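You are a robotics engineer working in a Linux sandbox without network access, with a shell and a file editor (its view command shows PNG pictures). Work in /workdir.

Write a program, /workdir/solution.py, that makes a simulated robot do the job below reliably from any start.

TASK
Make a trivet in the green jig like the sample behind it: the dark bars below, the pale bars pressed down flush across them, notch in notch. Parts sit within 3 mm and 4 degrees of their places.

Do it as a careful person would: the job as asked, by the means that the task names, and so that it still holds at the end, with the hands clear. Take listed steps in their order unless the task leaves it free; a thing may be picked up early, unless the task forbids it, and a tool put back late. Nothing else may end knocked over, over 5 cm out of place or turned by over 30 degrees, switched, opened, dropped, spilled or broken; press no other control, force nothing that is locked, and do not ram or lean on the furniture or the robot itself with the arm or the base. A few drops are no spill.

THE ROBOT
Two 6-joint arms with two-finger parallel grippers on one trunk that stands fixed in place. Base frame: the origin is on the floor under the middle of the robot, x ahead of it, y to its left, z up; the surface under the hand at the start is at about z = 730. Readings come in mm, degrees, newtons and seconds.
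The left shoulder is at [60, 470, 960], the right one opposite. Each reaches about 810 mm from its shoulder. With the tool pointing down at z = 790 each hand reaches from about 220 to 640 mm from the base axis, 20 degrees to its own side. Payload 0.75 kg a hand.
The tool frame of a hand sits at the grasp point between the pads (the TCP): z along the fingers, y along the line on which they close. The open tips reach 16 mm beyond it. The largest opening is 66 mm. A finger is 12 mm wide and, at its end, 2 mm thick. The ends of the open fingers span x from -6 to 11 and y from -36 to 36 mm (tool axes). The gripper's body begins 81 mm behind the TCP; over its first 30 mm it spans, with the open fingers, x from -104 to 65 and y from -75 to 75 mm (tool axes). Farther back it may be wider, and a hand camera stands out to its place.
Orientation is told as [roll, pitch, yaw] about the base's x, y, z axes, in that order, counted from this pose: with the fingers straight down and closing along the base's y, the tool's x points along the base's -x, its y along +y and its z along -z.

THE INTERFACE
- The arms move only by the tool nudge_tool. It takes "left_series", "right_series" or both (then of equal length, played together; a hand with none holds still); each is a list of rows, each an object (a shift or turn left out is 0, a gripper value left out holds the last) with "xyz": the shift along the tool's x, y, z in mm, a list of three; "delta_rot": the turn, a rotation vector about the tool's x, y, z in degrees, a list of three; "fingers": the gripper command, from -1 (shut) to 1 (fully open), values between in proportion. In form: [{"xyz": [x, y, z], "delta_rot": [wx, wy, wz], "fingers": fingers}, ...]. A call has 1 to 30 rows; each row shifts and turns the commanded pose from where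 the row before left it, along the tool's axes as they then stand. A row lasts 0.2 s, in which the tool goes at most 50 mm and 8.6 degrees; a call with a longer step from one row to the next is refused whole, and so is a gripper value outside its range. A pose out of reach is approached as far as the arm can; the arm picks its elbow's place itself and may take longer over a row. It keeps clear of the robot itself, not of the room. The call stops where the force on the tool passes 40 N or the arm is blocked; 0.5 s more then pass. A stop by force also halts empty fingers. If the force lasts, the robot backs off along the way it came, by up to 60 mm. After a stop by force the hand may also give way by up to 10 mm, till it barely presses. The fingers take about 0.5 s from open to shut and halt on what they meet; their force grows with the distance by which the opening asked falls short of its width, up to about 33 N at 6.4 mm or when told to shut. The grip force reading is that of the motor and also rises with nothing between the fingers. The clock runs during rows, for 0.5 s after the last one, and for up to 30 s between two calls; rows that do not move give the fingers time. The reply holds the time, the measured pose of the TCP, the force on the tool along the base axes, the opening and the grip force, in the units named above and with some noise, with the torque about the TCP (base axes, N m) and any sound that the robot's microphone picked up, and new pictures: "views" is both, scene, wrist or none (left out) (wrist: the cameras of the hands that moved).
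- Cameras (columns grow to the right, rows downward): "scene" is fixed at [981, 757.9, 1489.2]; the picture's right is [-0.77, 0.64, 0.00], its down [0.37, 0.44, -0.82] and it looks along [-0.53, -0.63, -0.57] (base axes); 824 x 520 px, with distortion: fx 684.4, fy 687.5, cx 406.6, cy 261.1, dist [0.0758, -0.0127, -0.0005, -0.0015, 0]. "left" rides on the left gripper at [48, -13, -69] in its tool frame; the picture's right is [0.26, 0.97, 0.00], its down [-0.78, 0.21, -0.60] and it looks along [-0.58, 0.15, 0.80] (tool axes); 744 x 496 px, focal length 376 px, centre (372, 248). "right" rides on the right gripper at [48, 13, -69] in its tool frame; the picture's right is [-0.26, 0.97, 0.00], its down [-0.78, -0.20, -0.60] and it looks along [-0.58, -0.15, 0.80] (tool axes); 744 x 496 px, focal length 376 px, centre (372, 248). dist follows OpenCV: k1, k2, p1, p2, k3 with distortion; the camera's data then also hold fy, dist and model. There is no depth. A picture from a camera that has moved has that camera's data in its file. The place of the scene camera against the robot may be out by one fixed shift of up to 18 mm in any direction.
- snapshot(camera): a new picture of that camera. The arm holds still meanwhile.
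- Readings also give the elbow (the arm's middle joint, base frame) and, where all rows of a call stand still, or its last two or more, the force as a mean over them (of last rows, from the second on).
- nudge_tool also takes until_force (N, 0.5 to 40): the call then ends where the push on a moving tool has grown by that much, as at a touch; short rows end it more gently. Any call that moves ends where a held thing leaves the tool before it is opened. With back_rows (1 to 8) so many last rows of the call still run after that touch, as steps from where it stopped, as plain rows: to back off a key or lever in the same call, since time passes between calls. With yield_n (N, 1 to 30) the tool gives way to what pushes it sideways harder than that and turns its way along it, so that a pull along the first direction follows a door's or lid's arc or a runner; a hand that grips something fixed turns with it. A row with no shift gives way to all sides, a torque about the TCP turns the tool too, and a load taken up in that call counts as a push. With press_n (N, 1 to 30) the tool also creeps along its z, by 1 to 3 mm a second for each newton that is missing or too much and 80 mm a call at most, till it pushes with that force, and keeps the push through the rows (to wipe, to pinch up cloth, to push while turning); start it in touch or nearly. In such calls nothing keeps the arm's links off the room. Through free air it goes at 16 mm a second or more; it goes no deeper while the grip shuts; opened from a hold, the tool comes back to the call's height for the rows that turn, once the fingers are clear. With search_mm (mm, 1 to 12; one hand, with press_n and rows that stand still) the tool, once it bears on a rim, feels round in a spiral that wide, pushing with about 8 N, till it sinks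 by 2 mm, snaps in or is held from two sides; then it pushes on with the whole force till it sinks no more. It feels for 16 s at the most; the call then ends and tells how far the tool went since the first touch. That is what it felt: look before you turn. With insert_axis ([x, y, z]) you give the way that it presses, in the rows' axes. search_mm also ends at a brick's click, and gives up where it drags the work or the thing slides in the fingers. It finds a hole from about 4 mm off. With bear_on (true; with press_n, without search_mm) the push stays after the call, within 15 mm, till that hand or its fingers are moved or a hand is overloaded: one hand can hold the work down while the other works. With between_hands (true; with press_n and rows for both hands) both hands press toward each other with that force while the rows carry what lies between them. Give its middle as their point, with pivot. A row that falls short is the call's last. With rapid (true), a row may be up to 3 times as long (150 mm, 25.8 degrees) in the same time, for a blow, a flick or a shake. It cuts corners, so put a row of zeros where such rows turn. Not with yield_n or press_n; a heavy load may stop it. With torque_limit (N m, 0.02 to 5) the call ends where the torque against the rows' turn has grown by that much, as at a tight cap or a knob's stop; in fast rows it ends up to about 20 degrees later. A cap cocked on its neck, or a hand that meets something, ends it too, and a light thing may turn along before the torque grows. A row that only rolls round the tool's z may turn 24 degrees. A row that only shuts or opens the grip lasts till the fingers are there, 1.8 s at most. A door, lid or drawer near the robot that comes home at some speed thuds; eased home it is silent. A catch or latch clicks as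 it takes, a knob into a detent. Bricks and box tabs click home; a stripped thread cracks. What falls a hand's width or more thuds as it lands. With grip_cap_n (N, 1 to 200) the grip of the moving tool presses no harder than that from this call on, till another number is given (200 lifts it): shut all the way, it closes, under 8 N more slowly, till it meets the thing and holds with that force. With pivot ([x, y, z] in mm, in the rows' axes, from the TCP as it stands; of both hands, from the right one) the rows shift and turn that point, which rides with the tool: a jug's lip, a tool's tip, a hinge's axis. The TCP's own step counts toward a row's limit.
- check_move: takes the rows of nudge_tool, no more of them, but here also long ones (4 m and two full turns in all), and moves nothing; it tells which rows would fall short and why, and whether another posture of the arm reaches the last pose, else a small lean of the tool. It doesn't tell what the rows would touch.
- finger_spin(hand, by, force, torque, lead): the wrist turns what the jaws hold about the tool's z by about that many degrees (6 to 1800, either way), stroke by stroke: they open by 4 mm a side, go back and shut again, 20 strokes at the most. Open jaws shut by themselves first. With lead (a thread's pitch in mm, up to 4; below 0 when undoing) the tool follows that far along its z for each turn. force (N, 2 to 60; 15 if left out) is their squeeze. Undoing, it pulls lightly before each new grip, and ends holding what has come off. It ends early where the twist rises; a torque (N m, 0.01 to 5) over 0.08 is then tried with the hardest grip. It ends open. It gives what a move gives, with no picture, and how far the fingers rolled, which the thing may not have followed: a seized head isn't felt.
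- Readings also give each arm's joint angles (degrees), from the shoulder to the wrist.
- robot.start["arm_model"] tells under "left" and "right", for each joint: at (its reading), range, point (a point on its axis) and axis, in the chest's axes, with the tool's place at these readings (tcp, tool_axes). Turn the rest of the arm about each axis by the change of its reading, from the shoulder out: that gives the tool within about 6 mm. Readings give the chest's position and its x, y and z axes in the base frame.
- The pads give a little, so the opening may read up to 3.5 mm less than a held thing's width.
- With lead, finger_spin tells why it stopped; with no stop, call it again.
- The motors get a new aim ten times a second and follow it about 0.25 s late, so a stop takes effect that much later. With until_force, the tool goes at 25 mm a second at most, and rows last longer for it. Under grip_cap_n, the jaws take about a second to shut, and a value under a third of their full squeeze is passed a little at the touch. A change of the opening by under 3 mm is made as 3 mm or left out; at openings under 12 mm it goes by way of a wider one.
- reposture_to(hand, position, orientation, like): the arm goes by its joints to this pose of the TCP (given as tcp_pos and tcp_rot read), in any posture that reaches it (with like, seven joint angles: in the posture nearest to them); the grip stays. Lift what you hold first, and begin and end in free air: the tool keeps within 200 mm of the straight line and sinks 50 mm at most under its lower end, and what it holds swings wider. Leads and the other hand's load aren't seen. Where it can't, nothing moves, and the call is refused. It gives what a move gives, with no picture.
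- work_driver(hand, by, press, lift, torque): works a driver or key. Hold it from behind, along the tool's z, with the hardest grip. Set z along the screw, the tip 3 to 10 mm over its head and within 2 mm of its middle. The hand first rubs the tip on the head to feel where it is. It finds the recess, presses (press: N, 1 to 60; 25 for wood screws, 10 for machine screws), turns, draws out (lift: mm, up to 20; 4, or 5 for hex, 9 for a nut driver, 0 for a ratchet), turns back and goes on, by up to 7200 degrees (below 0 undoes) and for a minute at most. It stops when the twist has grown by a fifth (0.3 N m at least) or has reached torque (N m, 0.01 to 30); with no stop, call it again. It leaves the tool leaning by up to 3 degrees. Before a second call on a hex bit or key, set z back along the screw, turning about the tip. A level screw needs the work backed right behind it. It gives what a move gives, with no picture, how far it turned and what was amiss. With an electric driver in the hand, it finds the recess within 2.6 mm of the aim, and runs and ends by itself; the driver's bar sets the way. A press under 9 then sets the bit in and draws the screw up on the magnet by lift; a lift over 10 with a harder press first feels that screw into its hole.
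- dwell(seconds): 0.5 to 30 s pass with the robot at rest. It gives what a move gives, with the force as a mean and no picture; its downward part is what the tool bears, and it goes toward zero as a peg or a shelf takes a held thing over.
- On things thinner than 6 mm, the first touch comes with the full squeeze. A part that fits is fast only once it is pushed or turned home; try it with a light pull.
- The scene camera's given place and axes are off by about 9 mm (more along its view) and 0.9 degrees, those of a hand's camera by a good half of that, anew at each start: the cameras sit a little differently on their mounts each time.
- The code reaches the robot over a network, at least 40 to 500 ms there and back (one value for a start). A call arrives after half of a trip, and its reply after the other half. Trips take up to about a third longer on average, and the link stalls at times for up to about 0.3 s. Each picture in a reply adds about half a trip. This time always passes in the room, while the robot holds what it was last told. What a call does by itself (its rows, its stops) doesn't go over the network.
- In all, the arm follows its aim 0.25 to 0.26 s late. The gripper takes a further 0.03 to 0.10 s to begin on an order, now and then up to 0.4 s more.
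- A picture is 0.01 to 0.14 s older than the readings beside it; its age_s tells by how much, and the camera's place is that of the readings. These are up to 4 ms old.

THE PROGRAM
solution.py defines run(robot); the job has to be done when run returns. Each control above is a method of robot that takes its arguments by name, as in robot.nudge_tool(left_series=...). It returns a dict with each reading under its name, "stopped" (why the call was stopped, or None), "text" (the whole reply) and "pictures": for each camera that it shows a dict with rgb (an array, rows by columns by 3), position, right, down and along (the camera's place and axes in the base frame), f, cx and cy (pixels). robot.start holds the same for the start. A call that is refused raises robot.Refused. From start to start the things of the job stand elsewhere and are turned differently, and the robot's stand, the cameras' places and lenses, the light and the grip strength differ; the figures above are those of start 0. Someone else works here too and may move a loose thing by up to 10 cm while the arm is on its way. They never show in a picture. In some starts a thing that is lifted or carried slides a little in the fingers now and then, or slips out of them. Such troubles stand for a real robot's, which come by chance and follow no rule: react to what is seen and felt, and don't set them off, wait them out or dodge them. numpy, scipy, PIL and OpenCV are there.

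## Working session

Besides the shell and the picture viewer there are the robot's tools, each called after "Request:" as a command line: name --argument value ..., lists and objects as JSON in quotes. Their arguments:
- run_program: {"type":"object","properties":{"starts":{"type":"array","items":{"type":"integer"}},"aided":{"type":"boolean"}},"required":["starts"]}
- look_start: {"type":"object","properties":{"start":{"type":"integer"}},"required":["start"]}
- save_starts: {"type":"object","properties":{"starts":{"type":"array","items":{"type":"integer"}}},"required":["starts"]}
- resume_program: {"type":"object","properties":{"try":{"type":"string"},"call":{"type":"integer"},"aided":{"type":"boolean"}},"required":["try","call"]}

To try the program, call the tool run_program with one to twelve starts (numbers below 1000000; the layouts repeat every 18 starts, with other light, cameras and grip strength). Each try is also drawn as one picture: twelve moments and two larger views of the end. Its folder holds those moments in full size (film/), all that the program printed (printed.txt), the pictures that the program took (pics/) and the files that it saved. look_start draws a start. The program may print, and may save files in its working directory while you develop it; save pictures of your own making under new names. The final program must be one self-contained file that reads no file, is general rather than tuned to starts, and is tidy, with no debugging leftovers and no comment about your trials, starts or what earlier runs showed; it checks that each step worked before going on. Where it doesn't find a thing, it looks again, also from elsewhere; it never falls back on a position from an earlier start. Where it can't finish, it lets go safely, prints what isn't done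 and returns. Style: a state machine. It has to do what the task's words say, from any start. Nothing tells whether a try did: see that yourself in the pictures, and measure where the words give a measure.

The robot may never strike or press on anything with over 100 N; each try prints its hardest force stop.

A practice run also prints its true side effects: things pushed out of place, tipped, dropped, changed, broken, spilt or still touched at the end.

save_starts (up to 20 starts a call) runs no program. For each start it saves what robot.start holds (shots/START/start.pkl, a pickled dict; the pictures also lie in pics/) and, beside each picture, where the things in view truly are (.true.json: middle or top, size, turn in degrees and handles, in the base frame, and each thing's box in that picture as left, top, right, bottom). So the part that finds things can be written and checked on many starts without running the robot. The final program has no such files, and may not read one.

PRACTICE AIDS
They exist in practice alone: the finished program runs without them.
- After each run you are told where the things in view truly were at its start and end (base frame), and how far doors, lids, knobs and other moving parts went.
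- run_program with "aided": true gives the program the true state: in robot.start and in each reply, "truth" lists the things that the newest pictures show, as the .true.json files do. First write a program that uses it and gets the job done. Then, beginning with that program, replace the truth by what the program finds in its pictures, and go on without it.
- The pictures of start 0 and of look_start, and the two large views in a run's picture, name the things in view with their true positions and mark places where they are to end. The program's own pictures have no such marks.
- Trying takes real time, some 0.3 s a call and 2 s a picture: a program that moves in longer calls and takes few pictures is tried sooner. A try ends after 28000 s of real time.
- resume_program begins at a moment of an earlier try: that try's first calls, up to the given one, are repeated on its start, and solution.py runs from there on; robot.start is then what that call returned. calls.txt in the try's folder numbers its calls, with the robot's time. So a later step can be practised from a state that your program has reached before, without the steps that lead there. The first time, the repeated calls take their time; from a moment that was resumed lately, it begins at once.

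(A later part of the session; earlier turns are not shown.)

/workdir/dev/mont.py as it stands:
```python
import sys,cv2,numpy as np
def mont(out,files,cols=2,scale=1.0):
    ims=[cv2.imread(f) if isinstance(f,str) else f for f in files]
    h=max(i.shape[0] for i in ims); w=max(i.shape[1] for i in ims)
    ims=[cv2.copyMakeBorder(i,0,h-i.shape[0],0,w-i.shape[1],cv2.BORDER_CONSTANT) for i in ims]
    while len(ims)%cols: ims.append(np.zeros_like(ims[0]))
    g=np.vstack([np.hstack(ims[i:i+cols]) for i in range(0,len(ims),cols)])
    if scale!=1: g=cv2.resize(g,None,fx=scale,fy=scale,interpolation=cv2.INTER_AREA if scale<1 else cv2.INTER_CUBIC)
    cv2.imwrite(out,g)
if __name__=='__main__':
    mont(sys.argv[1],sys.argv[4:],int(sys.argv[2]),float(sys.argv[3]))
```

```bash
cd /workdir; cat src/i_job.py
```

```text
# ---------------------------------------------------------------- the job

State = enum.Enum("State", "SURVEY SEARCH CHOOSE APPROACH GRASP CARRY HAND_OVER LAY_DOWN INSERT RELEASE INSPECT "
                           "PRESS VERIFY RECOVER FINISH DONE")


class Job:
    """The state machine: each state is the method of that name, which returns the next state."""

    # Views of the table: place from the jig's middle (ahead, outward), the hand's heading and its distance.
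    SIGHTS = ((0, 0, -40, 380), (60, 230, 0, 340), (0, 60, 180, 280), (-150, 200, 180, 330),
              (-170, 220, -90, 330), (-170, 90, -90, 330), (50, 220, -90, 350), (50, 300, 180, 350),
              (-60, 330, -45, 360), (140, 180, -30, 330), (-170, -40, -135, 350))
    # Doubts about a bar's pose: none, nudged on the table, steady or slid in the fingers, in its lane, fallen.
    UNMOVED = np.zeros(6)
    NUDGED = spread([3, 3, 0], [0, 0, 2])
    STEADY = spread([0.1, 0, 0.1], [0.1, 0.1, 0])
    SLID = spread([4, 0.1, 3], [0.5, 5, 0.3])
    SEATED = spread([0.5, 0.5, 3], [1, 1, 0.5])
    FALLEN = spread([7, 7, 7], [7, 7, 4])
    # How many choices of a bar and setbacks there may be in all before the job is given up.
    PATIENCE = 70

    def __init__(self, robot):
        self.world = World(robot)
        self.plan = self.arm = self.bar = self.gripped_face = None
        self.effort = self.attempts = self.reviews = 0
        self.faults = []

    def run(self):
        state = State.SURVEY
        while state is not State.DONE:
            try:
                state = getattr(self, state.name.lower())()
            except Stopped as reason:
                print("Setback in %s: %s" % (state.name, reason))
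                self.effort += 1
                state = State.RECOVER if self.effort < self.PATIENCE + 10 else State.DONE
        for bar in self.world.bars:
            if bar.lane is None or bar in self.faults:
                print("Not done: the %s is not in its place." % bar.name)

    # Moving and looking.

    def other(self, arm):
        return next(other for other in self.world.arms.values() if other is not arm)

    def take_up(self, arm):
        """Makes this the working arm and parks any other out of its way."""
        for other in self.world.arms.values():
            tool = pose(hand_axes(-0.3 * other.outward, 0), (290, 440 * other.outward, 960))
            if other is not arm and np.linalg.norm(other.tool[:3, 3] - tool[:3, 3]) > 40:
                self.lift(other)
                other.move(tool, opening=FULL_OPENING)
        self.arm = arm

    @staticmethod
    def lift(arm, height=LIFT, **options):
        """Raises the hand straight up until it and its load are this far above the finished trivet."""
        rise = TABLE_Z + PLATE_HEIGHT + BAR_HEIGHT + height - carry(arm.tool, arm.extremes())[:, 2].min()
        if rise > 8 or options:
            tool = raised(arm.tool, max(rise, 0))
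            joints = arm.joints_for(tool)
            if joints is None:
                joints = arm.reaching(arm.joints, FINGERTIP, carry(tool, FINGERTIP), [0, 1, 2])
            arm.drive(joints, pace=20, learn=False, **options)

    def look_at(self, arms, place, heading, distance, gaze=STEEP):
        """A picture of a place by one of these hands, facing about along `heading`; None if out of reach."""
        _, joints, arm = min(((*vantage(arm, place, heading, distance, gaze), arm) for arm in arms),
                             key=lambda option: option[0] + 0.25 * (option[2] is not self.arm))
        if joints is None:
            return None
        self.take_up(arm)
        self.lift(arm)
        arm.drive(joints, opening=FULL_OPENING, look=True)
        return arm.view

    def sight(self, arm, ahead, outward, heading, distance):
        place = carry(self.world.jig.pose, [ahead, outward * arm.outward, 0])
        return self.look_at([arm], place, heading * arm.outward * DEG, distance)

    def miss(self, goal, point):
        return carry(self.arm.tool, point) - carry(goal, point)

    def descend(self, goal, point, heights, tolerance, **options):
        """Steps down to these heights over the goal and lines up at the last of them."""
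        for height in heights:
            self.arm.creep(point, carry(raised(goal, height), point), **options)
        self.line_up(goal, point, heights[-1], tolerance)

    def line_up(self, goal, point, height, tolerance, tries=4):
        for _ in range(tries):
            miss = self.miss(goal, point)
            if np.linalg.norm(miss[:2]) < tolerance and miss[2] < height + 2:
                return
            self.arm.creep(point, carry(raised(goal, min(height, miss[2])), point))

    # Finding things.

    def missing(self):
        return [bar for bar in self.world.bars if not bar.known]

    def jig_views(self):
        self.take_up(None)
        yield self.world.overview()
        for arm, ahead, outward in itertools.product(self.world.arms.values(), (480, 380), (0, 150)):
            yield self.look_at([arm], np.array([ahead, outward * arm.outward, TABLE_Z]), -0.7 * arm.outward, 420)

    def survey(self):
        """Finds the jig, the sample and the bars, and learns each arm's errors on the way."""
        world = self.world
        for view in filter(None, self.jig_views()):
            if find_jig(world, view):
                find_sample(world, view)
                break
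        else:
            print("The jig was not found.")
            return State.FINISH
        for side in SIDES[::-1]:
            arm = world.arms[side]
            for number, view in enumerate(filter(None, (self.sight(arm, *sight) for sight in self.SIGHTS[:4]))):
                if number == 0:
                    world.absorb([view], [arm], None, 50)
                    world.absorb([view], [world.jig], [GREEN], 100)
                world.absorb([view], None, None, 40)
                find_sample(world, view)
                find_bars(world, view)
                world.absorb([view])
        return State.CHOOSE

    def search_views(self):
        """Pictures of where the missing bars last were, then of the whole table, then of each part of it."""
        for bar, heading in itertools.product(self.missing(), np.array([0, 180, 90, -90]) * DEG):
            if bar.last_place is not None and not bar.known:
                yield self.look_at(self.world.arms.values(), bar.last_place, heading, 360)
        self.take_up(None)
        yield self.world.overview()
        for side in SIDES[::1 if self.missing()[0].material == DARK else -1]:
            for sight in self.SIGHTS[4:] + self.SIGHTS[:4]:
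                yield self.sight(self.world.arms[side], *sight)

    def search(self):
        """Looks for the missing bars, which may have been moved or may have fallen."""
        world, tried = self.world, []
        for view in filter(None, self.search_views()):
            world.absorb([view])
            find_bars(world, view)
            world.pin(view)
            for bar, frame in stray_strips(world, view):
                if sum(other is bar and np.linalg.norm(place - frame[:2, 3]) < 25 for other, place in tried) < 2:
                    tried.append((bar, frame[:2, 3]))
                    bar.known = self.examine(bar, frame, view)
                    if bar.known and self.settle(bar):
                        self.bar = bar
                        return State.PRESS
            if not self.missing():
                break
        for bar in self.missing():
            bar.searches += 1
        return State.CHOOSE

    def examine(self, bar, frame, first):
        """Looks at a strip of wood from more sides, to learn whether it is the bar and which way up it lies."""
        world, views = self.world, [first]
        for heading in yaw_of(frame) + np.array([90, -90, 130, -50]) * DEG:
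            world.put(bar, frame, np.zeros(6))
            view = self.look_at(world.arms.values(), frame[:3, 3], heading, 280, OBLIQUE)
            if view is None:
                break
            world.absorb([view], [self.arm, world.jig] + [other for other in world.bars if other is not bar])
            world.pin(view)
            views.append(view)
            if len(views) > 2:
                agreement = fit_stray(world, views, bar, frame)
                if agreement > 0.9 - 0.05 * len(views) or agreement < 0.45:
                    return agreement > 0.45
        return False

    def settle(self, bar):
        """Takes a bar that was found near the table to lie flat on it; tells whether it has fallen into a lane."""
        world, face = self.world, face_frame(bar.pose)
        level = TABLE_Z + section(bar.pose)[1] / 2
        if np.abs(carry(face, bar.ends)[:, 2] - level).max() < 4 and face[2, 2] > np.cos(15 * DEG):
            flat = flat_pose(*face[:2, 3], level, yaw_of(face))
            world.put(bar, flat @ inverse(quarter_turn(bar.pose)), self.NUDGED)
            world.absorb([self.arm.view])
        if is_upright(bar.pose) and (bar.material == DARK or self.next_material() == PALE):
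            for lane in free_lanes(world, bar):
                beside, above = misfit(world, bar, lane)
                if beside < 2.5 and above < self.rim(bar) - 2:
                    bar.lane = lane
        return bar.lane is not None

    # Taking a bar.

    def next_material(self):
        return next((bar.material for bar in self.world.bars if bar.lane is None), None)

    def choose(self):
        """Picks the next bar to move; the dark ones all go in before the first pale one."""
        self.effort += 1
        if self.next_material() is None:
            return State.VERIFY
        if self.effort > self.PATIENCE:
            return State.FINISH
        searches = min((bar.searches for bar in self.missing()), default=np.inf)
        self.plan = next_transfer(self.world, self.next_material()) if searches else None
        if self.plan is None:
            return State.SEARCH if searches < 3 else State.FINISH
        self.bar, self.attempts = self.plan.bar, 0
        return State.APPROACH

    def pick_goal(self):
        return face_frame(self.bar.pose) @ self.plan.pick @ self.plan.grip

    def approach(self):
        """Comes over the bar and makes sure that it still lies there."""
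        world, arm, bar = self.world, self.plan.arm, self.bar
        self.take_up(arm)
        self.lift(arm)
        arm.move(raised(self.pick_goal(), 85), opening=50, look=True)
        if world.follow(arm.view, bar, (self.NUDGED, 3 * self.NUDGED)):
            if bar.last_place is not None or ends_fit(world, arm.view, bar):
                arm.hover(self.pick_goal(), FINGERTIP, 32, look=True)
                if world.follow(arm.view, bar, (self.UNMOVED, self.NUDGED)):
                    return State.GRASP
        bar.failed_grips.append((arm.side, self.plan.grip))
        bar.lose()
        return State.CHOOSE

    def close_on(self, arm, face, skew):
        """Shuts the fingers on the bar, up to `skew` degrees off this face, and takes it to sit square in them."""
        bar = self.bar
        arm.grip(0)
        if not -3.5 < arm.opening + 1 - section(face)[0] < 3 + skew / 4:
            raise Stopped("the fingers did not close on the bar")
        held = inverse(arm.tool) @ bar.pose @ face
        square = pose(turn([0, np.pi + pitch_in_hand(held), 0]), held[:3, 3] * [1, 0, 1])
        doubt = spread([0.7, 0.4, 1 + skew / 10], [1.5 + skew / 4, 1 + skew / 10, 0.7])
        self.gripped_face = face
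        self.world.put(bar, square @ inverse(face), doubt, arm)

    def grasp(self):
        arm, bar, goal = self.arm, self.bar, self.pick_goal()
        self.descend(goal, FINGERTIP, [17], 2.5, opening=section(bar.pose)[0] + GRASP_ROOM)
        self.descend(goal, FINGERTIP, [6, 0], 1.4)
        if self.miss(goal, FINGERTIP)[2] > 3.5:
            raise Stopped("the fingers did not get down beside the bar")
        face = quarter_turn(bar.pose) @ flat_pose(0, 0, 0, np.pi * (self.plan.pick[0, 0] < 0))
        self.close_on(arm, face, abs(self.plan.pick[2, 1]) / DEG)
        arm.move(raised(arm.tool, LIFT), pace=20, look=True)
        return State.CARRY

    # With a bar in the hand.

    def watch_load(self):
        """Finds how the bar now sits in the fingers; false if the picture does not show it."""
        world, view, bar = self.world, self.arm.view, self.bar
        if self.arm.opening < 9:
            raise Stopped("the bar has slipped out")
        held = bar.value
        agreement = world.follow(view, bar, (self.STEADY, self.SLID, 3 * self.SLID))
        if agreement < 0.7:
            guesses = [pose(place=(0, 0, sunk)) @ swung(held, angle)
                       for angle in np.arange(-90, 91, 10) * DEG for sunk in (0, 7)]
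            guesses += [held @ pose(place=(shift, 0, 0)) for shift in np.arange(-40, 41, 10)]
            agreement = world.refit([view], bar, [(guess, self.SLID) for guess in guesses],
                                    max(agreement + 0.15, 0.7), 0.9) or agreement
        return agreement > 0

    def place_goal(self):
        target = seat(self.world, self.bar.material, self.plan.lane)
        return target @ self.plan.place @ inverse(self.bar.value @ self.gripped_face)

    def fit_to_insert(self):
        """Whether the bar, as it is seen to sit in the fingers, can go into its lane."""
        if not self.watch_load() or self.plan.lane is None:
            return False
        things, goal = boxes(self.world), self.place_goal()
        grip_depth = BAR_HEIGHT / 2 - carry(inverse(self.bar.value), FINGERTIP)[2]
        return (self.arm.chain.slack(self.arm.joints_for(goal)) > -DEG and 2 < grip_depth < BAR_HEIGHT + 1
                and finger_room(raised(goal, 3), BAR_WIDTH + 4, things) > 0
                and distances(carry(goal, HAND_CORNERS[:-1]), things).min() > 3)

    def carry(self):
        """Takes the bar over its lane, unless it has to be turned over or gripped anew first."""
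        fit = self.fit_to_insert()
        if self.attempts > 3 or self.effort > self.PATIENCE:
            return State.LAY_DOWN
        if not is_upright(self.gripped_face):
            return State.HAND_OVER
        if not fit:
            return State.LAY_DOWN
        self.arm.move(raised(self.place_goal(), LIFT), look=True)
        return State.INSERT

    def hand_over(self):
        """Turns the bar by a quarter: the other hand takes it at right angles to this one."""
        world, bar, giver, taker = self.world, self.bar, self.arm, self.other(self.arm)
        chosen = meeting(world, bar, self.gripped_face, taker)
        if chosen is None:
            return State.LAY_DOWN
        self.lift(giver, 80)
        giver.move(chosen.tool, look=True)
        before = bar.value
        if not self.watch_load() or np.abs(carry(bar.value, bar.ends) - carry(before, bar.ends)).max() > 12:
            raise Stopped("the bar has moved in the fingers")
        try:
            for distance in (80, 32):
                taker.move(backed(bar.pose @ chosen.face @ chosen.grip, distance), opening=40, look=True)
                if not world.follow(taker.view, bar, (self.STEADY, self.SLID)):
                    raise Stopped("the other hand does not see the bar")
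            for distance in (14, 4, 0):
                taker.creep(FINGERTIP, carry(backed(bar.pose @ chosen.face @ chosen.grip, distance), FINGERTIP))
            self.close_on(taker, chosen.face, 6)
        finally:
            holder, idle = bar.arm, self.other(bar.arm)
            self.arm = holder
            idle.grip(40)
            idle.move(backed(idle.tool, 70), pace=15)
            self.take_up(holder)
        taker.send([], look=True)
        return State.CARRY

    def lay_down(self):
        """Lays the bar on bare table, for the other arm or for a new grip."""
        arm, bar = self.arm, self.bar
        rest, goal = resting_place(self.world, bar, self.gripped_face, self.plan.spot)
        self.plan = self.plan._replace(lane=None, spot=rest)
        self.lift(arm, 35)
        hanging = max(TABLE_Z - carry(goal, arm.extremes())[:, 2].min(), 0)
        arm.move(raised(goal, LIFT + hanging), look=True)
        self.watch_load()
        arm.hover(goal, FINGERTIP, 16, pace=12)
        for height in (6, 0):
            arm.creep(FINGERTIP, carry(raised(goal, height), FINGERTIP), learn=height > 0)
        arm.push(arm.reading_for(goal), FINGERTIP, 3)
        return State.RELEASE

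    @staticmethod
    def rim(bar):
        """The height over its place at which a bar first meets the holders or the dark bars."""
        return HOLDER_HEIGHT if bar.material == DARK else BAR_HEIGHT

    def heights_left(self):
        """How far above its place the held bar still is at each of its outer notches."""
        goal, bar = self.place_goal(), self.bar
        return np.array([self.miss(goal, carry(bar.value, [along, 0, 0]))[2]
                         for along in notch_places(bar.length)[[0, -1]]])

    def engaged(self):
        """Whether the held bar is so far in that lifting it might pull the trivet apart."""
        beside = np.linalg.norm(self.miss(self.place_goal(), self.bar.value[:3, 3])[:2])
        return beside < 5 and self.heights_left().min() < 6.5 and self.heights_left().mean() < 8

    def insert(self):
        """Lines the bar up by eye just above its lane, lowers it past the rim and pushes it in."""
        arm, bar, rim = self.arm, self.bar, self.rim(self.bar)
        for height in (28, 15, None):
            if not self.fit_to_insert():
                raise Stopped("the bar has moved in the fingers")
            if height:
                arm.hover(raised(self.place_goal(), rim / 2), bar.value[:3, 3], rim / 2 + height, look=True)
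        goal, middle = self.place_goal(), bar.value[:3, 3]
        self.descend(goal, middle, [rim + 9, rim + 3.5], 1.0)
        arm.creep(middle, carry(raised(goal, rim - 5), middle), learn=False)
        if self.heights_left().mean() > rim - 2.5:
            arm.push(arm.reading_for(raised(goal, rim - 3)), middle, 4)
        if self.heights_left().mean() > rim - 2:
            raise Stopped("the bar rests on the rim")
        if self.heights_left().mean() > BAR_HEIGHT / 2:
            self.line_up(goal, middle, 13, 1.0, tries=2)
            arm.creep(middle, carry(raised(goal, 6), middle), learn=False)
        for force in (5, 10):
            if 2 < self.heights_left().mean() < 12:
                arm.push(arm.reading_for(goal), middle, force)
        if not self.engaged():
            raise Stopped("the bar did not go down")
        return State.RELEASE

    def release(self):
        world, arm, bar = self.world, self.arm, self.bar
        if arm.opening < 9:
            raise Stopped("the bar has slipped out")
        arm.push(arm.joints, FINGERTIP, 0)
        width = arm.opening
        arm.grip(width + GRASP_ROOM)
        if arm.opening < width + 7:
            arm.grip(width + GRASP_ROOM + 4)
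        bar.lane = self.plan.lane
        if bar.lane is None:
            world.put(bar, self.plan.spot, self.NUDGED)
        else:
            world.put(bar, seat(world, bar.material, bar.lane), self.SEATED)
        self.lift(arm, 15)
        self.lift(arm, 65, opening=FULL_OPENING, look=True)
        return State.INSPECT

    # With the bar let go.

    def inspect(self):
        """Sees whether the bar lies as it should now that the fingers are off it."""
        world, view, bar = self.world, self.arm.view, self.bar
        if bar.lane is None:
            if self.attempts or world.follow(view, bar, (self.UNMOVED, 2 * self.NUDGED)) < 0.6:
                bar.lose()
            return State.CHOOSE
        seen = world.follow(view, bar, (self.UNMOVED, spread(3, 2)))
        beside, above = misfit(world, bar, bar.lane)
        if not seen or beside > 2.8:
            bar.lose()
            return State.CHOOSE
        return State.PRESS if bar.material == PALE or above > 2 else State.CHOOSE

    def press(self):
        """Presses the bar flush with the shut fingertips, over its outer crossings."""
        world, bar = self.world, self.bar
        home = seat(world, bar.material, bar.lane)
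        reach = notch_places(bar.length)[-1] if bar.material == PALE else min(1.5 * PITCH, bar.length / 2 - 8)
        places = carry(home, [[reach, 0, BAR_HEIGHT / 2], [-reach, 0, BAR_HEIGHT / 2]])
        for force in (17, 24):
            places = sorted(places, key=lambda place: np.linalg.norm(place - self.arm.chain.shoulder))
            chosen = filter(None, (pressing_pose(world, place, self.arm) for place in places))
            proud = max((self.press_on(*way, force) for way in chosen), default=0)
            if proud < 1.5:
                break
        self.lift(self.arm)
        if proud < 5:
            world.put(bar, home, self.SEATED)
        else:
            bar.lose()
        return State.CHOOSE

    def press_on(self, arm, goal, point, force):
        """Presses with `point` at the goal and tells how far above it the fingertips stayed."""
        turning = np.linalg.norm(twist_between(arm.tool, goal)[3:])
        if arm is not self.arm or arm.opening > 5 or turning > 0.3:
            self.take_up(arm)
            self.lift(arm)
            arm.move(raised(goal, 45), opening=0, look=True)
            self.world.absorb([arm.view])
        arm.hover(goal, point, 20)
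        self.descend(goal, point, [11], 2)
        height = 2.0
        with contextlib.suppress(Stopped):
            arm.push(arm.reading_for(goal), point, force)
            height = self.miss(goal, point)[2]
        arm.move(raised(goal, 22), learn=False)
        return height

    def verify(self):
        """Looks the finished trivet over from both sides and presses down whatever stands proud."""
        world = self.world
        seen = dict.fromkeys(world.bars, 0.0)
        for bar in world.bars:
            world.belief.loosen(bar, self.SEATED / 2)
        for arm in (self.arm, self.other(self.arm)):
            for view in filter(None, (self.sight(arm, 0, 0, heading, 260) for heading in (-135, -45))):
                world.absorb([view])
                seen = {bar: max(share, world.agreement([view], bar)) for bar, share in seen.items()}
        self.faults = [bar for bar in world.bars if seen[bar] < 0.3 or max(misfit(world, bar, bar.lane)) > 2.5]
        self.reviews += 1
        proud = [bar for bar in self.faults if bar.material == PALE]
        if proud and self.reviews < 4:
            self.bar = proud[0]
            return State.PRESS
        return State.FINISH

    def recover(self):
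        """Gets the hand clear after a setback and goes on from what it now holds."""
        arm, bar = self.arm, self.bar
        if arm is None:
            return State.SURVEY if bar is None else State.CHOOSE
        if bar and bar.arm and arm.opening > 9:
            if self.plan.lane is not None and self.engaged():
                return State.RELEASE
            self.attempts += 1
            self.lift(arm, 45, look=True)
            return State.CARRY
        if self.plan and bar.known and bar.lane is None:
            if bar.arm is None:
                bar.failed_grips.append((arm.side, self.plan.grip))
            bar.lose()
        self.plan = None
        if arm.opening > 5:
            arm.grip(min(max(arm.opening + 8, BAR_WIDTH + GRASP_ROOM), FULL_OPENING))
        self.lift(arm)
        if bar is None:
            return State.SURVEY
        return State.PRESS if bar.lane is not None and bar.material == PALE else State.CHOOSE

    def finish(self):
        self.take_up(None)
        return State.DONE


def run(robot):
    Job(robot).run()
```

```bash
cd /workdir; ls runs/010_start50 | head -30; ls runs/010_start50 | wc -l; sed -n 1,140p runs/010_start50/trace.txt | cut -c1-220
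```

```text
calls.txt
film
film.png
log.pkl
pics
printed.txt
solution.py
trace.txt
v001_find.jpg
v002_find.jpg
v003_find.jpg
v004_find.jpg
v005_find.jpg
v006_find.jpg
v007_find.jpg
v008_find.jpg
v009_find.jpg
v010_find.jpg
v011_find.jpg
v012_search.jpg
v013_search.jpg
v014_search.jpg
v015_search.jpg
v016_search.jpg
v017_search.jpg
v018_find.jpg
v019_approach.jpg
v020_approach.jpg
v021_find.jpg
v022_search.jpg
657
   find v1 right [('p190', [525.0, -195.0, 739.0]), ('p218', [540.0, -234.0, 739.0])]
   find v2 right [('p190', [507.0, -325.0, 739.0])]
   find v3 right []
   find v4 right [('p124', [316.0, -203.0, 739.0]), ('p124', [365.0, -261.0, 739.0])]
   find v5 left []
   find v6 left [('d190', [538.0, 122.0, 739.0]), ('d218', [512.0, 179.0, 739.0])]
   find v7 left []
   find v8 left [('d124', [364.0, 188.0, 739.0])]
jig [468.5 -36.7 742. ] t 57.1
   find v9 scene [('d124', [307.0, 201.0, 739.0])]
   find v10 left []
   find v11 left []
   examine d190 at [489.9 213.1 739. ] [  0.   0. 178.]
   fit v12 search n=18 0.52  bar [-1.1  0.6  0.5] [-1.5 -0.1  2.6] tool [0. 0. 0.] op 66.0
   fit v13 search n=12 0.56  bar [-0.1 -1.2 -0.3] [12.9  0.1 -0. ] tool [0. 0. 0.] op 66.0
   fit v14 search n=18 0.60  bar [-1.3  0.4  0.5] [-0.7 -0.1  2.6] tool [0. 0. 0.] op 66.0
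   fit v15 search n=12 0.60  bar [-0.6 -0.   0. ] [-0.2  0.1 -0. ] tool [0. 0. 0.] op 66.0
   fit v16 search n=18 0.53  bar [-1.6  0.4  0.5] [-1.  -0.1  2.6] tool [0. 0. 0.] op 66.0
   fit v17 search n=12 0.53  bar [-0. -0. -0.] [-0.9  0.  -0. ] tool [0. 0. 0.] op 66.0
   examined False [488.2 213.6 739.5] [   1.    0. -180.]
   find v18 left [('d190', [492.0, 213.0, 739.0])]
   search #22 -> CHOOSE
#22 t=123 left dark 124 mm bar [364.9 189.7 739. ] -> 4 cost 0.1 tilt -0 off -20 roll 0 lean 0
   fit v19 approach n=2 0.77  bar [ 0.3 -0.1  0. ] [ 0.   0.  -0.1] tool [0.9 0.7 0.2] op 50.0
     hover #24 [-1.5  0.  30.1]
   fit v20 approach n=2 0.00 (0.00) bar [0. 0. 0.] [0. 0. 0.] tool [0. 0. 0.] op 50.0
   find v21 left []
   examine d124 at [378. 234. 739.] [ 0.  0. 90.]
   fit v22 search n=18 0.40  bar [-0.5  4.2  0. ] [ 0.2 -1.5  1.1] tool [0. 0. 0.] op 66.0
   fit v23 search n=12 0.44  bar [-0.1  0.2  0.1] [-0.1 -3.4  0.1] tool [0. 0. 0.] op 66.0
   examined False [377.5 238.4 739.1] [-3. -0. 91.]
   find v24 left []
   examine d124 at [378. 236. 739.] [ 0.  0. 90.]
   fit v25 search n=18 0.50  bar [-0.5  2.  -0. ] [0.4 1.7 1.2] tool [0. 0. 0.] op 66.0
   fit v26 search n=12 0.50  bar [0.1 0.1 0.1] [-0.2  3.3 -0.1] tool [0. 0. 0.] op 66.0
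   fit v27 search n=18 0.45  bar [-0.4  1.9 -0. ] [0.2 1.1 1.2] tool [0. 0. 0.] op 66.0
   fit v28 search n=12 0.44  bar [-0.   0.2  0. ] [0. 1. 0.] tool [0. 0. 0.] op 66.0
   examined False [377.6 238.1 739. ] [ 1. -0. 91.]
   find v29 left []
   find v30 left []
   find v31 scene []
   find v32 left []
   find v33 left []
   find v34 left []
   find v35 left []
   find v36 left []
   find v37 left []
   find v38 left []
   find v39 left []
   find v40 left []
   find v41 left []
   find v42 left []
   find v43 right []
   examine d124 at [ 256. -134.  739.] [ 0.  0. 90.]
   fit v44 search n=18 0.00 (0.13) bar [0. 0. 0.] [0. 0. 0.] tool [0. 0. 0.] op 66.0
   examined False [ 256. -134.  739.] [ 0.  0. 90.]
   find v45 right []
   examine d124 at [256. -38. 739.] [ 0.  0. 90.]
   fit v46 search n=18 0.00 (0.13) bar [0. 0. 0.] [0. 0. 0.] tool [0. 0. 0.] op 66.0
   examined False [256. -38. 739.] [ 0.  0. 90.]
   find v47 right []
   find v48 right []
   examine d124 at [ 474. -376.  739.] [0. 0. 0.]
   fit v49 search n=18 0.39  bar [  0.2  -4.2 -10.6] [65.1  0.1  0. ] tool [0. 0. 0.] op 66.0
   fit v50 search n=12 0.42  bar [ 0.3  1.  -2.8] [152.1   0.2  -0. ] tool [0. 0. 0.] op 66.0
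   examined False [ 474.5 -379.2  725.6] [152.  -0.   0.]
   find v51 right []
   examine d124 at [ 260. -168.  739.] [ 0.  0. 90.]
   fit v52 search n=18 0.38  bar [-2.9  0.4  0.6] [ 0.1 14.3  0. ] tool [0. 0. 0.] op 66.0
   fit v53 search n=12 0.38  bar [-0.   0.1 -0. ] [-0.2 14.2  0. ] tool [0. 0. 0.] op 66.0
   ends do not fit [95. 51. 94. 70.]
   examined False [ 257.1 -167.5  739.6] [14.  0. 90.]
   find v54 right []
   find v55 right []
   examine d124 at [256.6  -4.9 739. ] [ 0.  0. 88.]
   fit v56 search n=18 0.41  bar [-5.6  1.1 -5.2] [ -0.7 -29.9   2.6] tool [0. 0. 0.] op 66.0
   fit v57 search n=12 0.48  bar [ 0.2 -0.4 -8. ] [   0.4 -150.7    0.1] tool [0. 0. 0.] op 66.0
   ends do not fit [91. 62. 87. 61.]
   ends do not fit [82. 82. 82. 79.]
   examined False [251.2  -4.2 725.8] [-151.   -0.   90.]
   find v58 right []
   examine d124 at [738.9 486.1 739. ] [ 0.  0. 55.]
   fit v59 search n=18 0.00 (0.09) bar [0. 0. 0.] [0. 0. 0.] tool [0. 0. 0.] op 66.0
   examined False [738.9 486.1 739. ] [ 0.  0. 55.]
   find v60 right []
   find v61 right []
   find v62 right []
   search #74 -> CHOOSE
#74 t=391 left dark 124 mm bar [307.9 199.8 739. ] -> 4 cost 0.1 tilt -0 off -20 roll 0 lean 0
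   fit v63 approach n=2 0.86  bar [0.5 0.6 0. ] [-0.  -0.  -0.1] tool [ 0.4  0.9 -0.3] op 50.0
     hover #77 [-1.7 -0.1 32.9]
   fit v64 approach n=2 0.71  bar [-0.3 -0.4  0. ] [-0. -0. -0.] tool [0.4 0.7 0.3] op 50.0
     creep #78 [ 0.7  0.6 15.9]
     creep #79 [1.  1.5 6.3]
     creep #80 [-0.1  0.3 -1. ]
   fit v65 carry n=3 0.00 (0.10) bar [0. 0. 0.] [0. 0. 0.] tool [0. 0. 0.] op 13.3
   fit v66 carry n=47 0.00 (0.10) bar [0. 0. 0.] [0. 0. 0.] tool [0. 0. 0.] op 13.3
   fit v67 lay_down n=3 0.00 (0.15) bar [0. 0. 0.] [0. 0. 0.] tool [0. 0. 0.] op 13.3
   fit v68 lay_down n=47 0.00 (0.15) bar [0. 0. 0.] [0. 0. 0.] tool [0. 0. 0.] op 13.3
     hover #84 z ends [757.5 755.4] [ 0.8 -1.4  3.1]
     creep #85 z ends [745.3 744.6] [-3.5  4.8  3.9]
     creep #86 z ends [739.5 739.5] [-5.7  4.8  2.6]
     push #87 z ends [739.4 739.5] [-2.2  2.   0.9]
   lay_down #87 -> RELEASE
     push #88 z ends [739.8 739.7] [-3.4  3.1 -0.8]
   fit v69 inspect n=2 0.59  bar [ 0.8 -0.3  0. ] [0. 0. 0.] tool [ 0.3 -0.  -0.3] op 66.0
   inspect ('table', False) -> CHOOSE
   find v70 left []
   examine d124 at [323.6 163.7 739. ] [ 0.  0. 75.]
   fit v71 search n=18 0.57  bar [0.8 2.8 0.3] [0.8 1.4 0. ] tool [0. 0. 0.] op 66.0
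   fit v72 search n=12 0.55  bar [-0.3  0.1  0.1] [-1.1 -3.7  0. ] tool [0. 0. 0.] op 66.0
   fit v73 search n=18 0.55  bar [0.7 2.8 0.2] [0.6 1.  0.1] tool [0. 0. 0.] op 66.0
   fit v74 search n=12 0.53  bar [-0.   0.  -0.1] [0.2 1.4 0. ] tool [0. 0. 0.] op 66.0
   fit v75 search n=18 0.61  bar [0.7 2.8 0.2] [0.5 0.8 0.1] tool [0. 0. 0.] op 66.0
   fit v76 search n=12 0.60  bar [ 0.   0.  -0.1] [0.2 1.  0. ] tool [0. 0. 0.] op 66.0
   examined False [324.4 166.5 739.2] [ 1. -0. 75.]
   examine d124 at [323.6 163.7 739. ] [ 0.  0. 75.]
   fit v77 search n=18 0.63  bar [0.7 2.7 0.2] [0.7 1.7 0.2] tool [0. 0. 0.] op 66.0
   fit v78 search n=12 0.62  bar [ 0.   0.1 -0.1] [0.3 2.  0. ] tool [0. 0. 0.] op 66.0
   fit v79 search n=18 0.59  bar [0.7 2.7 0.2] [0.4 1.  0.1] tool [0. 0. 0.] op 66.0
   fit v80 search n=12 0.58  bar [ 0.   0.  -0.1] [0.4 1.8 0. ] tool [0. 0. 0.] op 66.0
   fit v81 search n=18 0.64  bar [0.8 2.7 0.2] [0.5 1.  0.1] tool [0. 0. 0.] op 66.0
   fit v82 search n=12 0.65  bar [-0.1 -0.   0.1] [-0.2 -0.8  0. ] tool [0. 0. 0.] op 66.0
   examined True [324.3 166.3 739.4] [-1. -0. 75.]
   find v83 left []
   examine d124 at [378. 236. 739.] [ 0.  0. 90.]
   fit v84 search n=18 0.51  bar [0.1 1.6 0.1] [0.  0.6 1.3] tool [0. 0. 0.] op 66.0
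   fit v85 search n=12 0.54  bar [ 0.2  0.  -0.1] [-0.   2.9 -0. ] tool [0. 0. 0.] op 66.0
   fit v86 search n=18 0.50  bar [0.1 1.5 0. ] [0.2 1.  1.3] tool [0. 0. 0.] op 66.0
   fit v87 search n=12 0.50  bar [-0.  0.  0.] [-0.   0.9  0. ] tool [0. 0. 0.] op 66.0
   fit v88 search n=18 0.50  bar [0.1 1.6 0.1] [0.1 0.  1.3] tool [0. 0. 0.] op 66.0
   fit v89 search n=12 0.51  bar [ 0.1  0.1 -0. ] [ 0.   1.1 -0. ] tool [0. 0. 0.] op 66.0
   examined False [378.1 237.7 739.1] [ 1. -0. 91.]
   find v90 left []
   examine d124 at [378. 236. 739.] [ 0.  0. 90.]
   fit v91 search n=18 0.56  bar [0.1 2.  0.1] [ 0.1 -0.5  1.2] tool [0. 0. 0.] op 66.0
   fit v92 search n=12 0.59  bar [0.1 0.2 0. ] [-0.   1.3 -0. ] tool [0. 0. 0.] op 66.0
   fit v93 search n=18 0.52  bar [0.2 2.1 0.1] [0.3 0.5 1.2] tool [0. 0. 0.] op 66.0
   fit v94 search n=12 0.52  bar [-0.   0.1  0. ] [-0.1  0.3  0. ] tool [0. 0. 0.] op 66.0
   fit v95 search n=18 0.48  bar [0.1 2.1 0.1] [ 0.2 -0.   1.2] tool [0. 0. 0.] op 66.0
```

```bash
cd /workdir; cat dev/lib.py; cat dev/mk; ls dev; cat dev/sum.py
```

```text
import glob,pickle,json,sys,time
sys.path.insert(0,'/workdir/dev')
for _f in sorted(glob.glob('/workdir/src/[a-z]_*.py')): exec(compile(open(_f).read(),_f,'exec'),globals())
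exec(open('/workdir/dev/dbg.py').read(),globals())
from mont import mont
np.set_printoptions(suppress=True,linewidth=200,precision=2)
JIGS=[(420,-90),(470,-90),(520,60),(470,-40),(420,-140),(470,-140),(470,-40),(470,-40),(420,10),(470,-90),(420,10),(520,-40),(520,-40),(420,10),(470,-40),(470,-40),(520,-40),(520,10)]
class Fake:
    def __init__(s,start): s.start=start
def load_start(s): return pickle.load(open(f'/workdir/shots/{s}/start.pkl','rb'))
def truth_bars(s):
    t=json.load(open(f'/workdir/shots/{s}/pics/000_scene.true.json'))['things']
    return [th for th in t if 'bar' in th['name']]
ORDER=[2,1,3,0,4,7,6,8,5,9]
def put_truth(w,s,sig=2):
    for i,th in zip(ORDER,truth_bars(s)):
        T=flat_pose(*th['centre'],th['yaw']*DEG)
        w.put(w.bars[i],T,np.array([sig,sig,0,0,0,sig*DEG]))
def load_log(run):
    d='/workdir/runs/'+run if '_' in str(run) else glob.glob(f'/workdir/runs/{int(run):03d}_*')[0]; LOG,DR=pickle.load(open(d+'/log.pkl','rb'))
    for n,k,r in LOG:
        for p in r.get('pictures',{}).values():
            if p['rgb'].ndim<3: p['rgb']=cv2.imdecode(p['rgb'],1)
    return LOG,DR
class Replay:
    class Refused(Exception): pass
    def __init__(s,LOG): s.LOG=LOG; s.i=0; s.start=LOG[0][2]
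    def __getattr__(s,n):
        def f(**k):
            s.i+=1; assert s.LOG[s.i][0]==n,(s.i,n,s.LOG[s.i][0]); return s.LOG[s.i][2]
        return f

class Halt(Exception): pass
def replay(run,upto):
    """Runs the solution saved with that run up to (not including) call `upto`; returns its job and namespace."""
    LOG,_=load_log(run); src=open(f'/workdir/runs/{run}/solution.py').read().split('def draw(w,view')[0]
    import types; m=types.ModuleType('old'); sys.modules['old']=m; exec(src,m.__dict__)
    class R(Replay):
        def __getattr__(s,n):
            f=Replay.__getattr__(s,n)
            def g(**k):
                if s.i+1>=upto: raise Halt
                return f(**k)
            return g
    j=m.Job(R(LOG))
    try: j.run()
    except Halt: pass
    return j,m,LOG
def upgrade(o,seen=None):
    """Makes the objects of a replayed job use the present classes."""
    seen=set() if seen is None else seen
    if id(o) in seen: return
    seen.add(id(o))
    if type(o).__module__=='old' and hasattr(o,'__dict__') and not isinstance(o,tuple):
        if type(o).__name__ in globals(): o.__class__=globals()[type(o).__name__]
        for v in list(o.__dict__.values()): upgrade(v,seen)
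    elif isinstance(o,dict):
        for v in o.values(): upgrade(v,seen)
    elif isinstance(o,(list,tuple)):
        for v in o: upgrade(v,seen)
#!/bin/bash
cd /workdir; cat src/[a-z]_*.py dev/dbg.py dev/trace.py "$@" > solution.py; python3 -m py_compile solution.py
ba0.py
ba1.py
ba2.py
ba3.pkl
ba3b.pkl
base0.py
base1.py
bev0.py
c1.py
cams3.pkl
dbg.py
drop.py
err0.py
err1.py
err3.pkl
fit0.py
k1.py
kin0.py
lib.py
mk
mont.py
mount.pkl
p1.py
p2.py
p3.py
probe_base.py
py
sum.py
t1.py
t2.py
t3.py
t4.py
t5.py
t6.py
t7.py
t8.py
t9.py
trace.py
vis0.py
import sys,glob,re
for d in sorted(glob.glob(f'/workdir/runs/{sys.argv[1]}_*'),key=lambda d:int(d.split('start')[1])):
    try: L=open(d+'/trace.txt').read().split('\n')
    except Exception: print(d,'no trace'); continue
    ev=[]; cur=''
    for l in L:
        if l.startswith('#'):
            m=re.match(r'#(\d+) t=\d+ (\w)\w+ (\w)\w+ (\d+)',l); cur=f'#{m[1]}{m[2].upper()}{m[3]}{m[4]}'
        elif 'Setback' in l: ev.append(cur+':'+re.sub(r'stopped in row \d+ \(\w+ hand\): ','',l[11:]).replace('the ','')[:44])
        elif 'examined' in l: ev.append('ex'+l.split()[1][0])
        elif 'hand_over #' in l: ev.append('HO')
        elif 'ends do not' in l: ev.append('ends')
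        elif 'lay_down #' in l: ev.append('lay')
        elif 'n=47' in l: ev.append(cur+':pivot'+l.split()[4])
        elif 'force 24' in l: ev.append(cur+':p24 h'+l.split()[-1])
        elif 'verify v' in l and not l.endswith('FINISH'): ev.append('REPRESS'+l[l.rindex('['):])
    print(d.split('start')[1],sum(l.startswith('#') for l in L),'|',' '.join(ev))
```

```bash
cd /workdir; R=runs/010_start50; dev/py dev/mont.py pics/m.png 3 0.8 $R/v00[5-8]_find.jpg $R/v019_approach.jpg $R/v020_approach.jpg $R/v063_approach.jpg $R/v064_approach.jpg $R/v065_carry.jpg; ls $R/pics | head -20
```

```text
000_left.json
000_left.png
000_right.json
000_right.png
000_scene.json
000_scene.png
004_scene.json
004_scene.png
005_right.json
005_right.png
006_right.json
006_right.png
008_right.json
008_right.png
010_right.json
010_right.png
013_left.json
013_left.png
014_left.json
014_left.png
```

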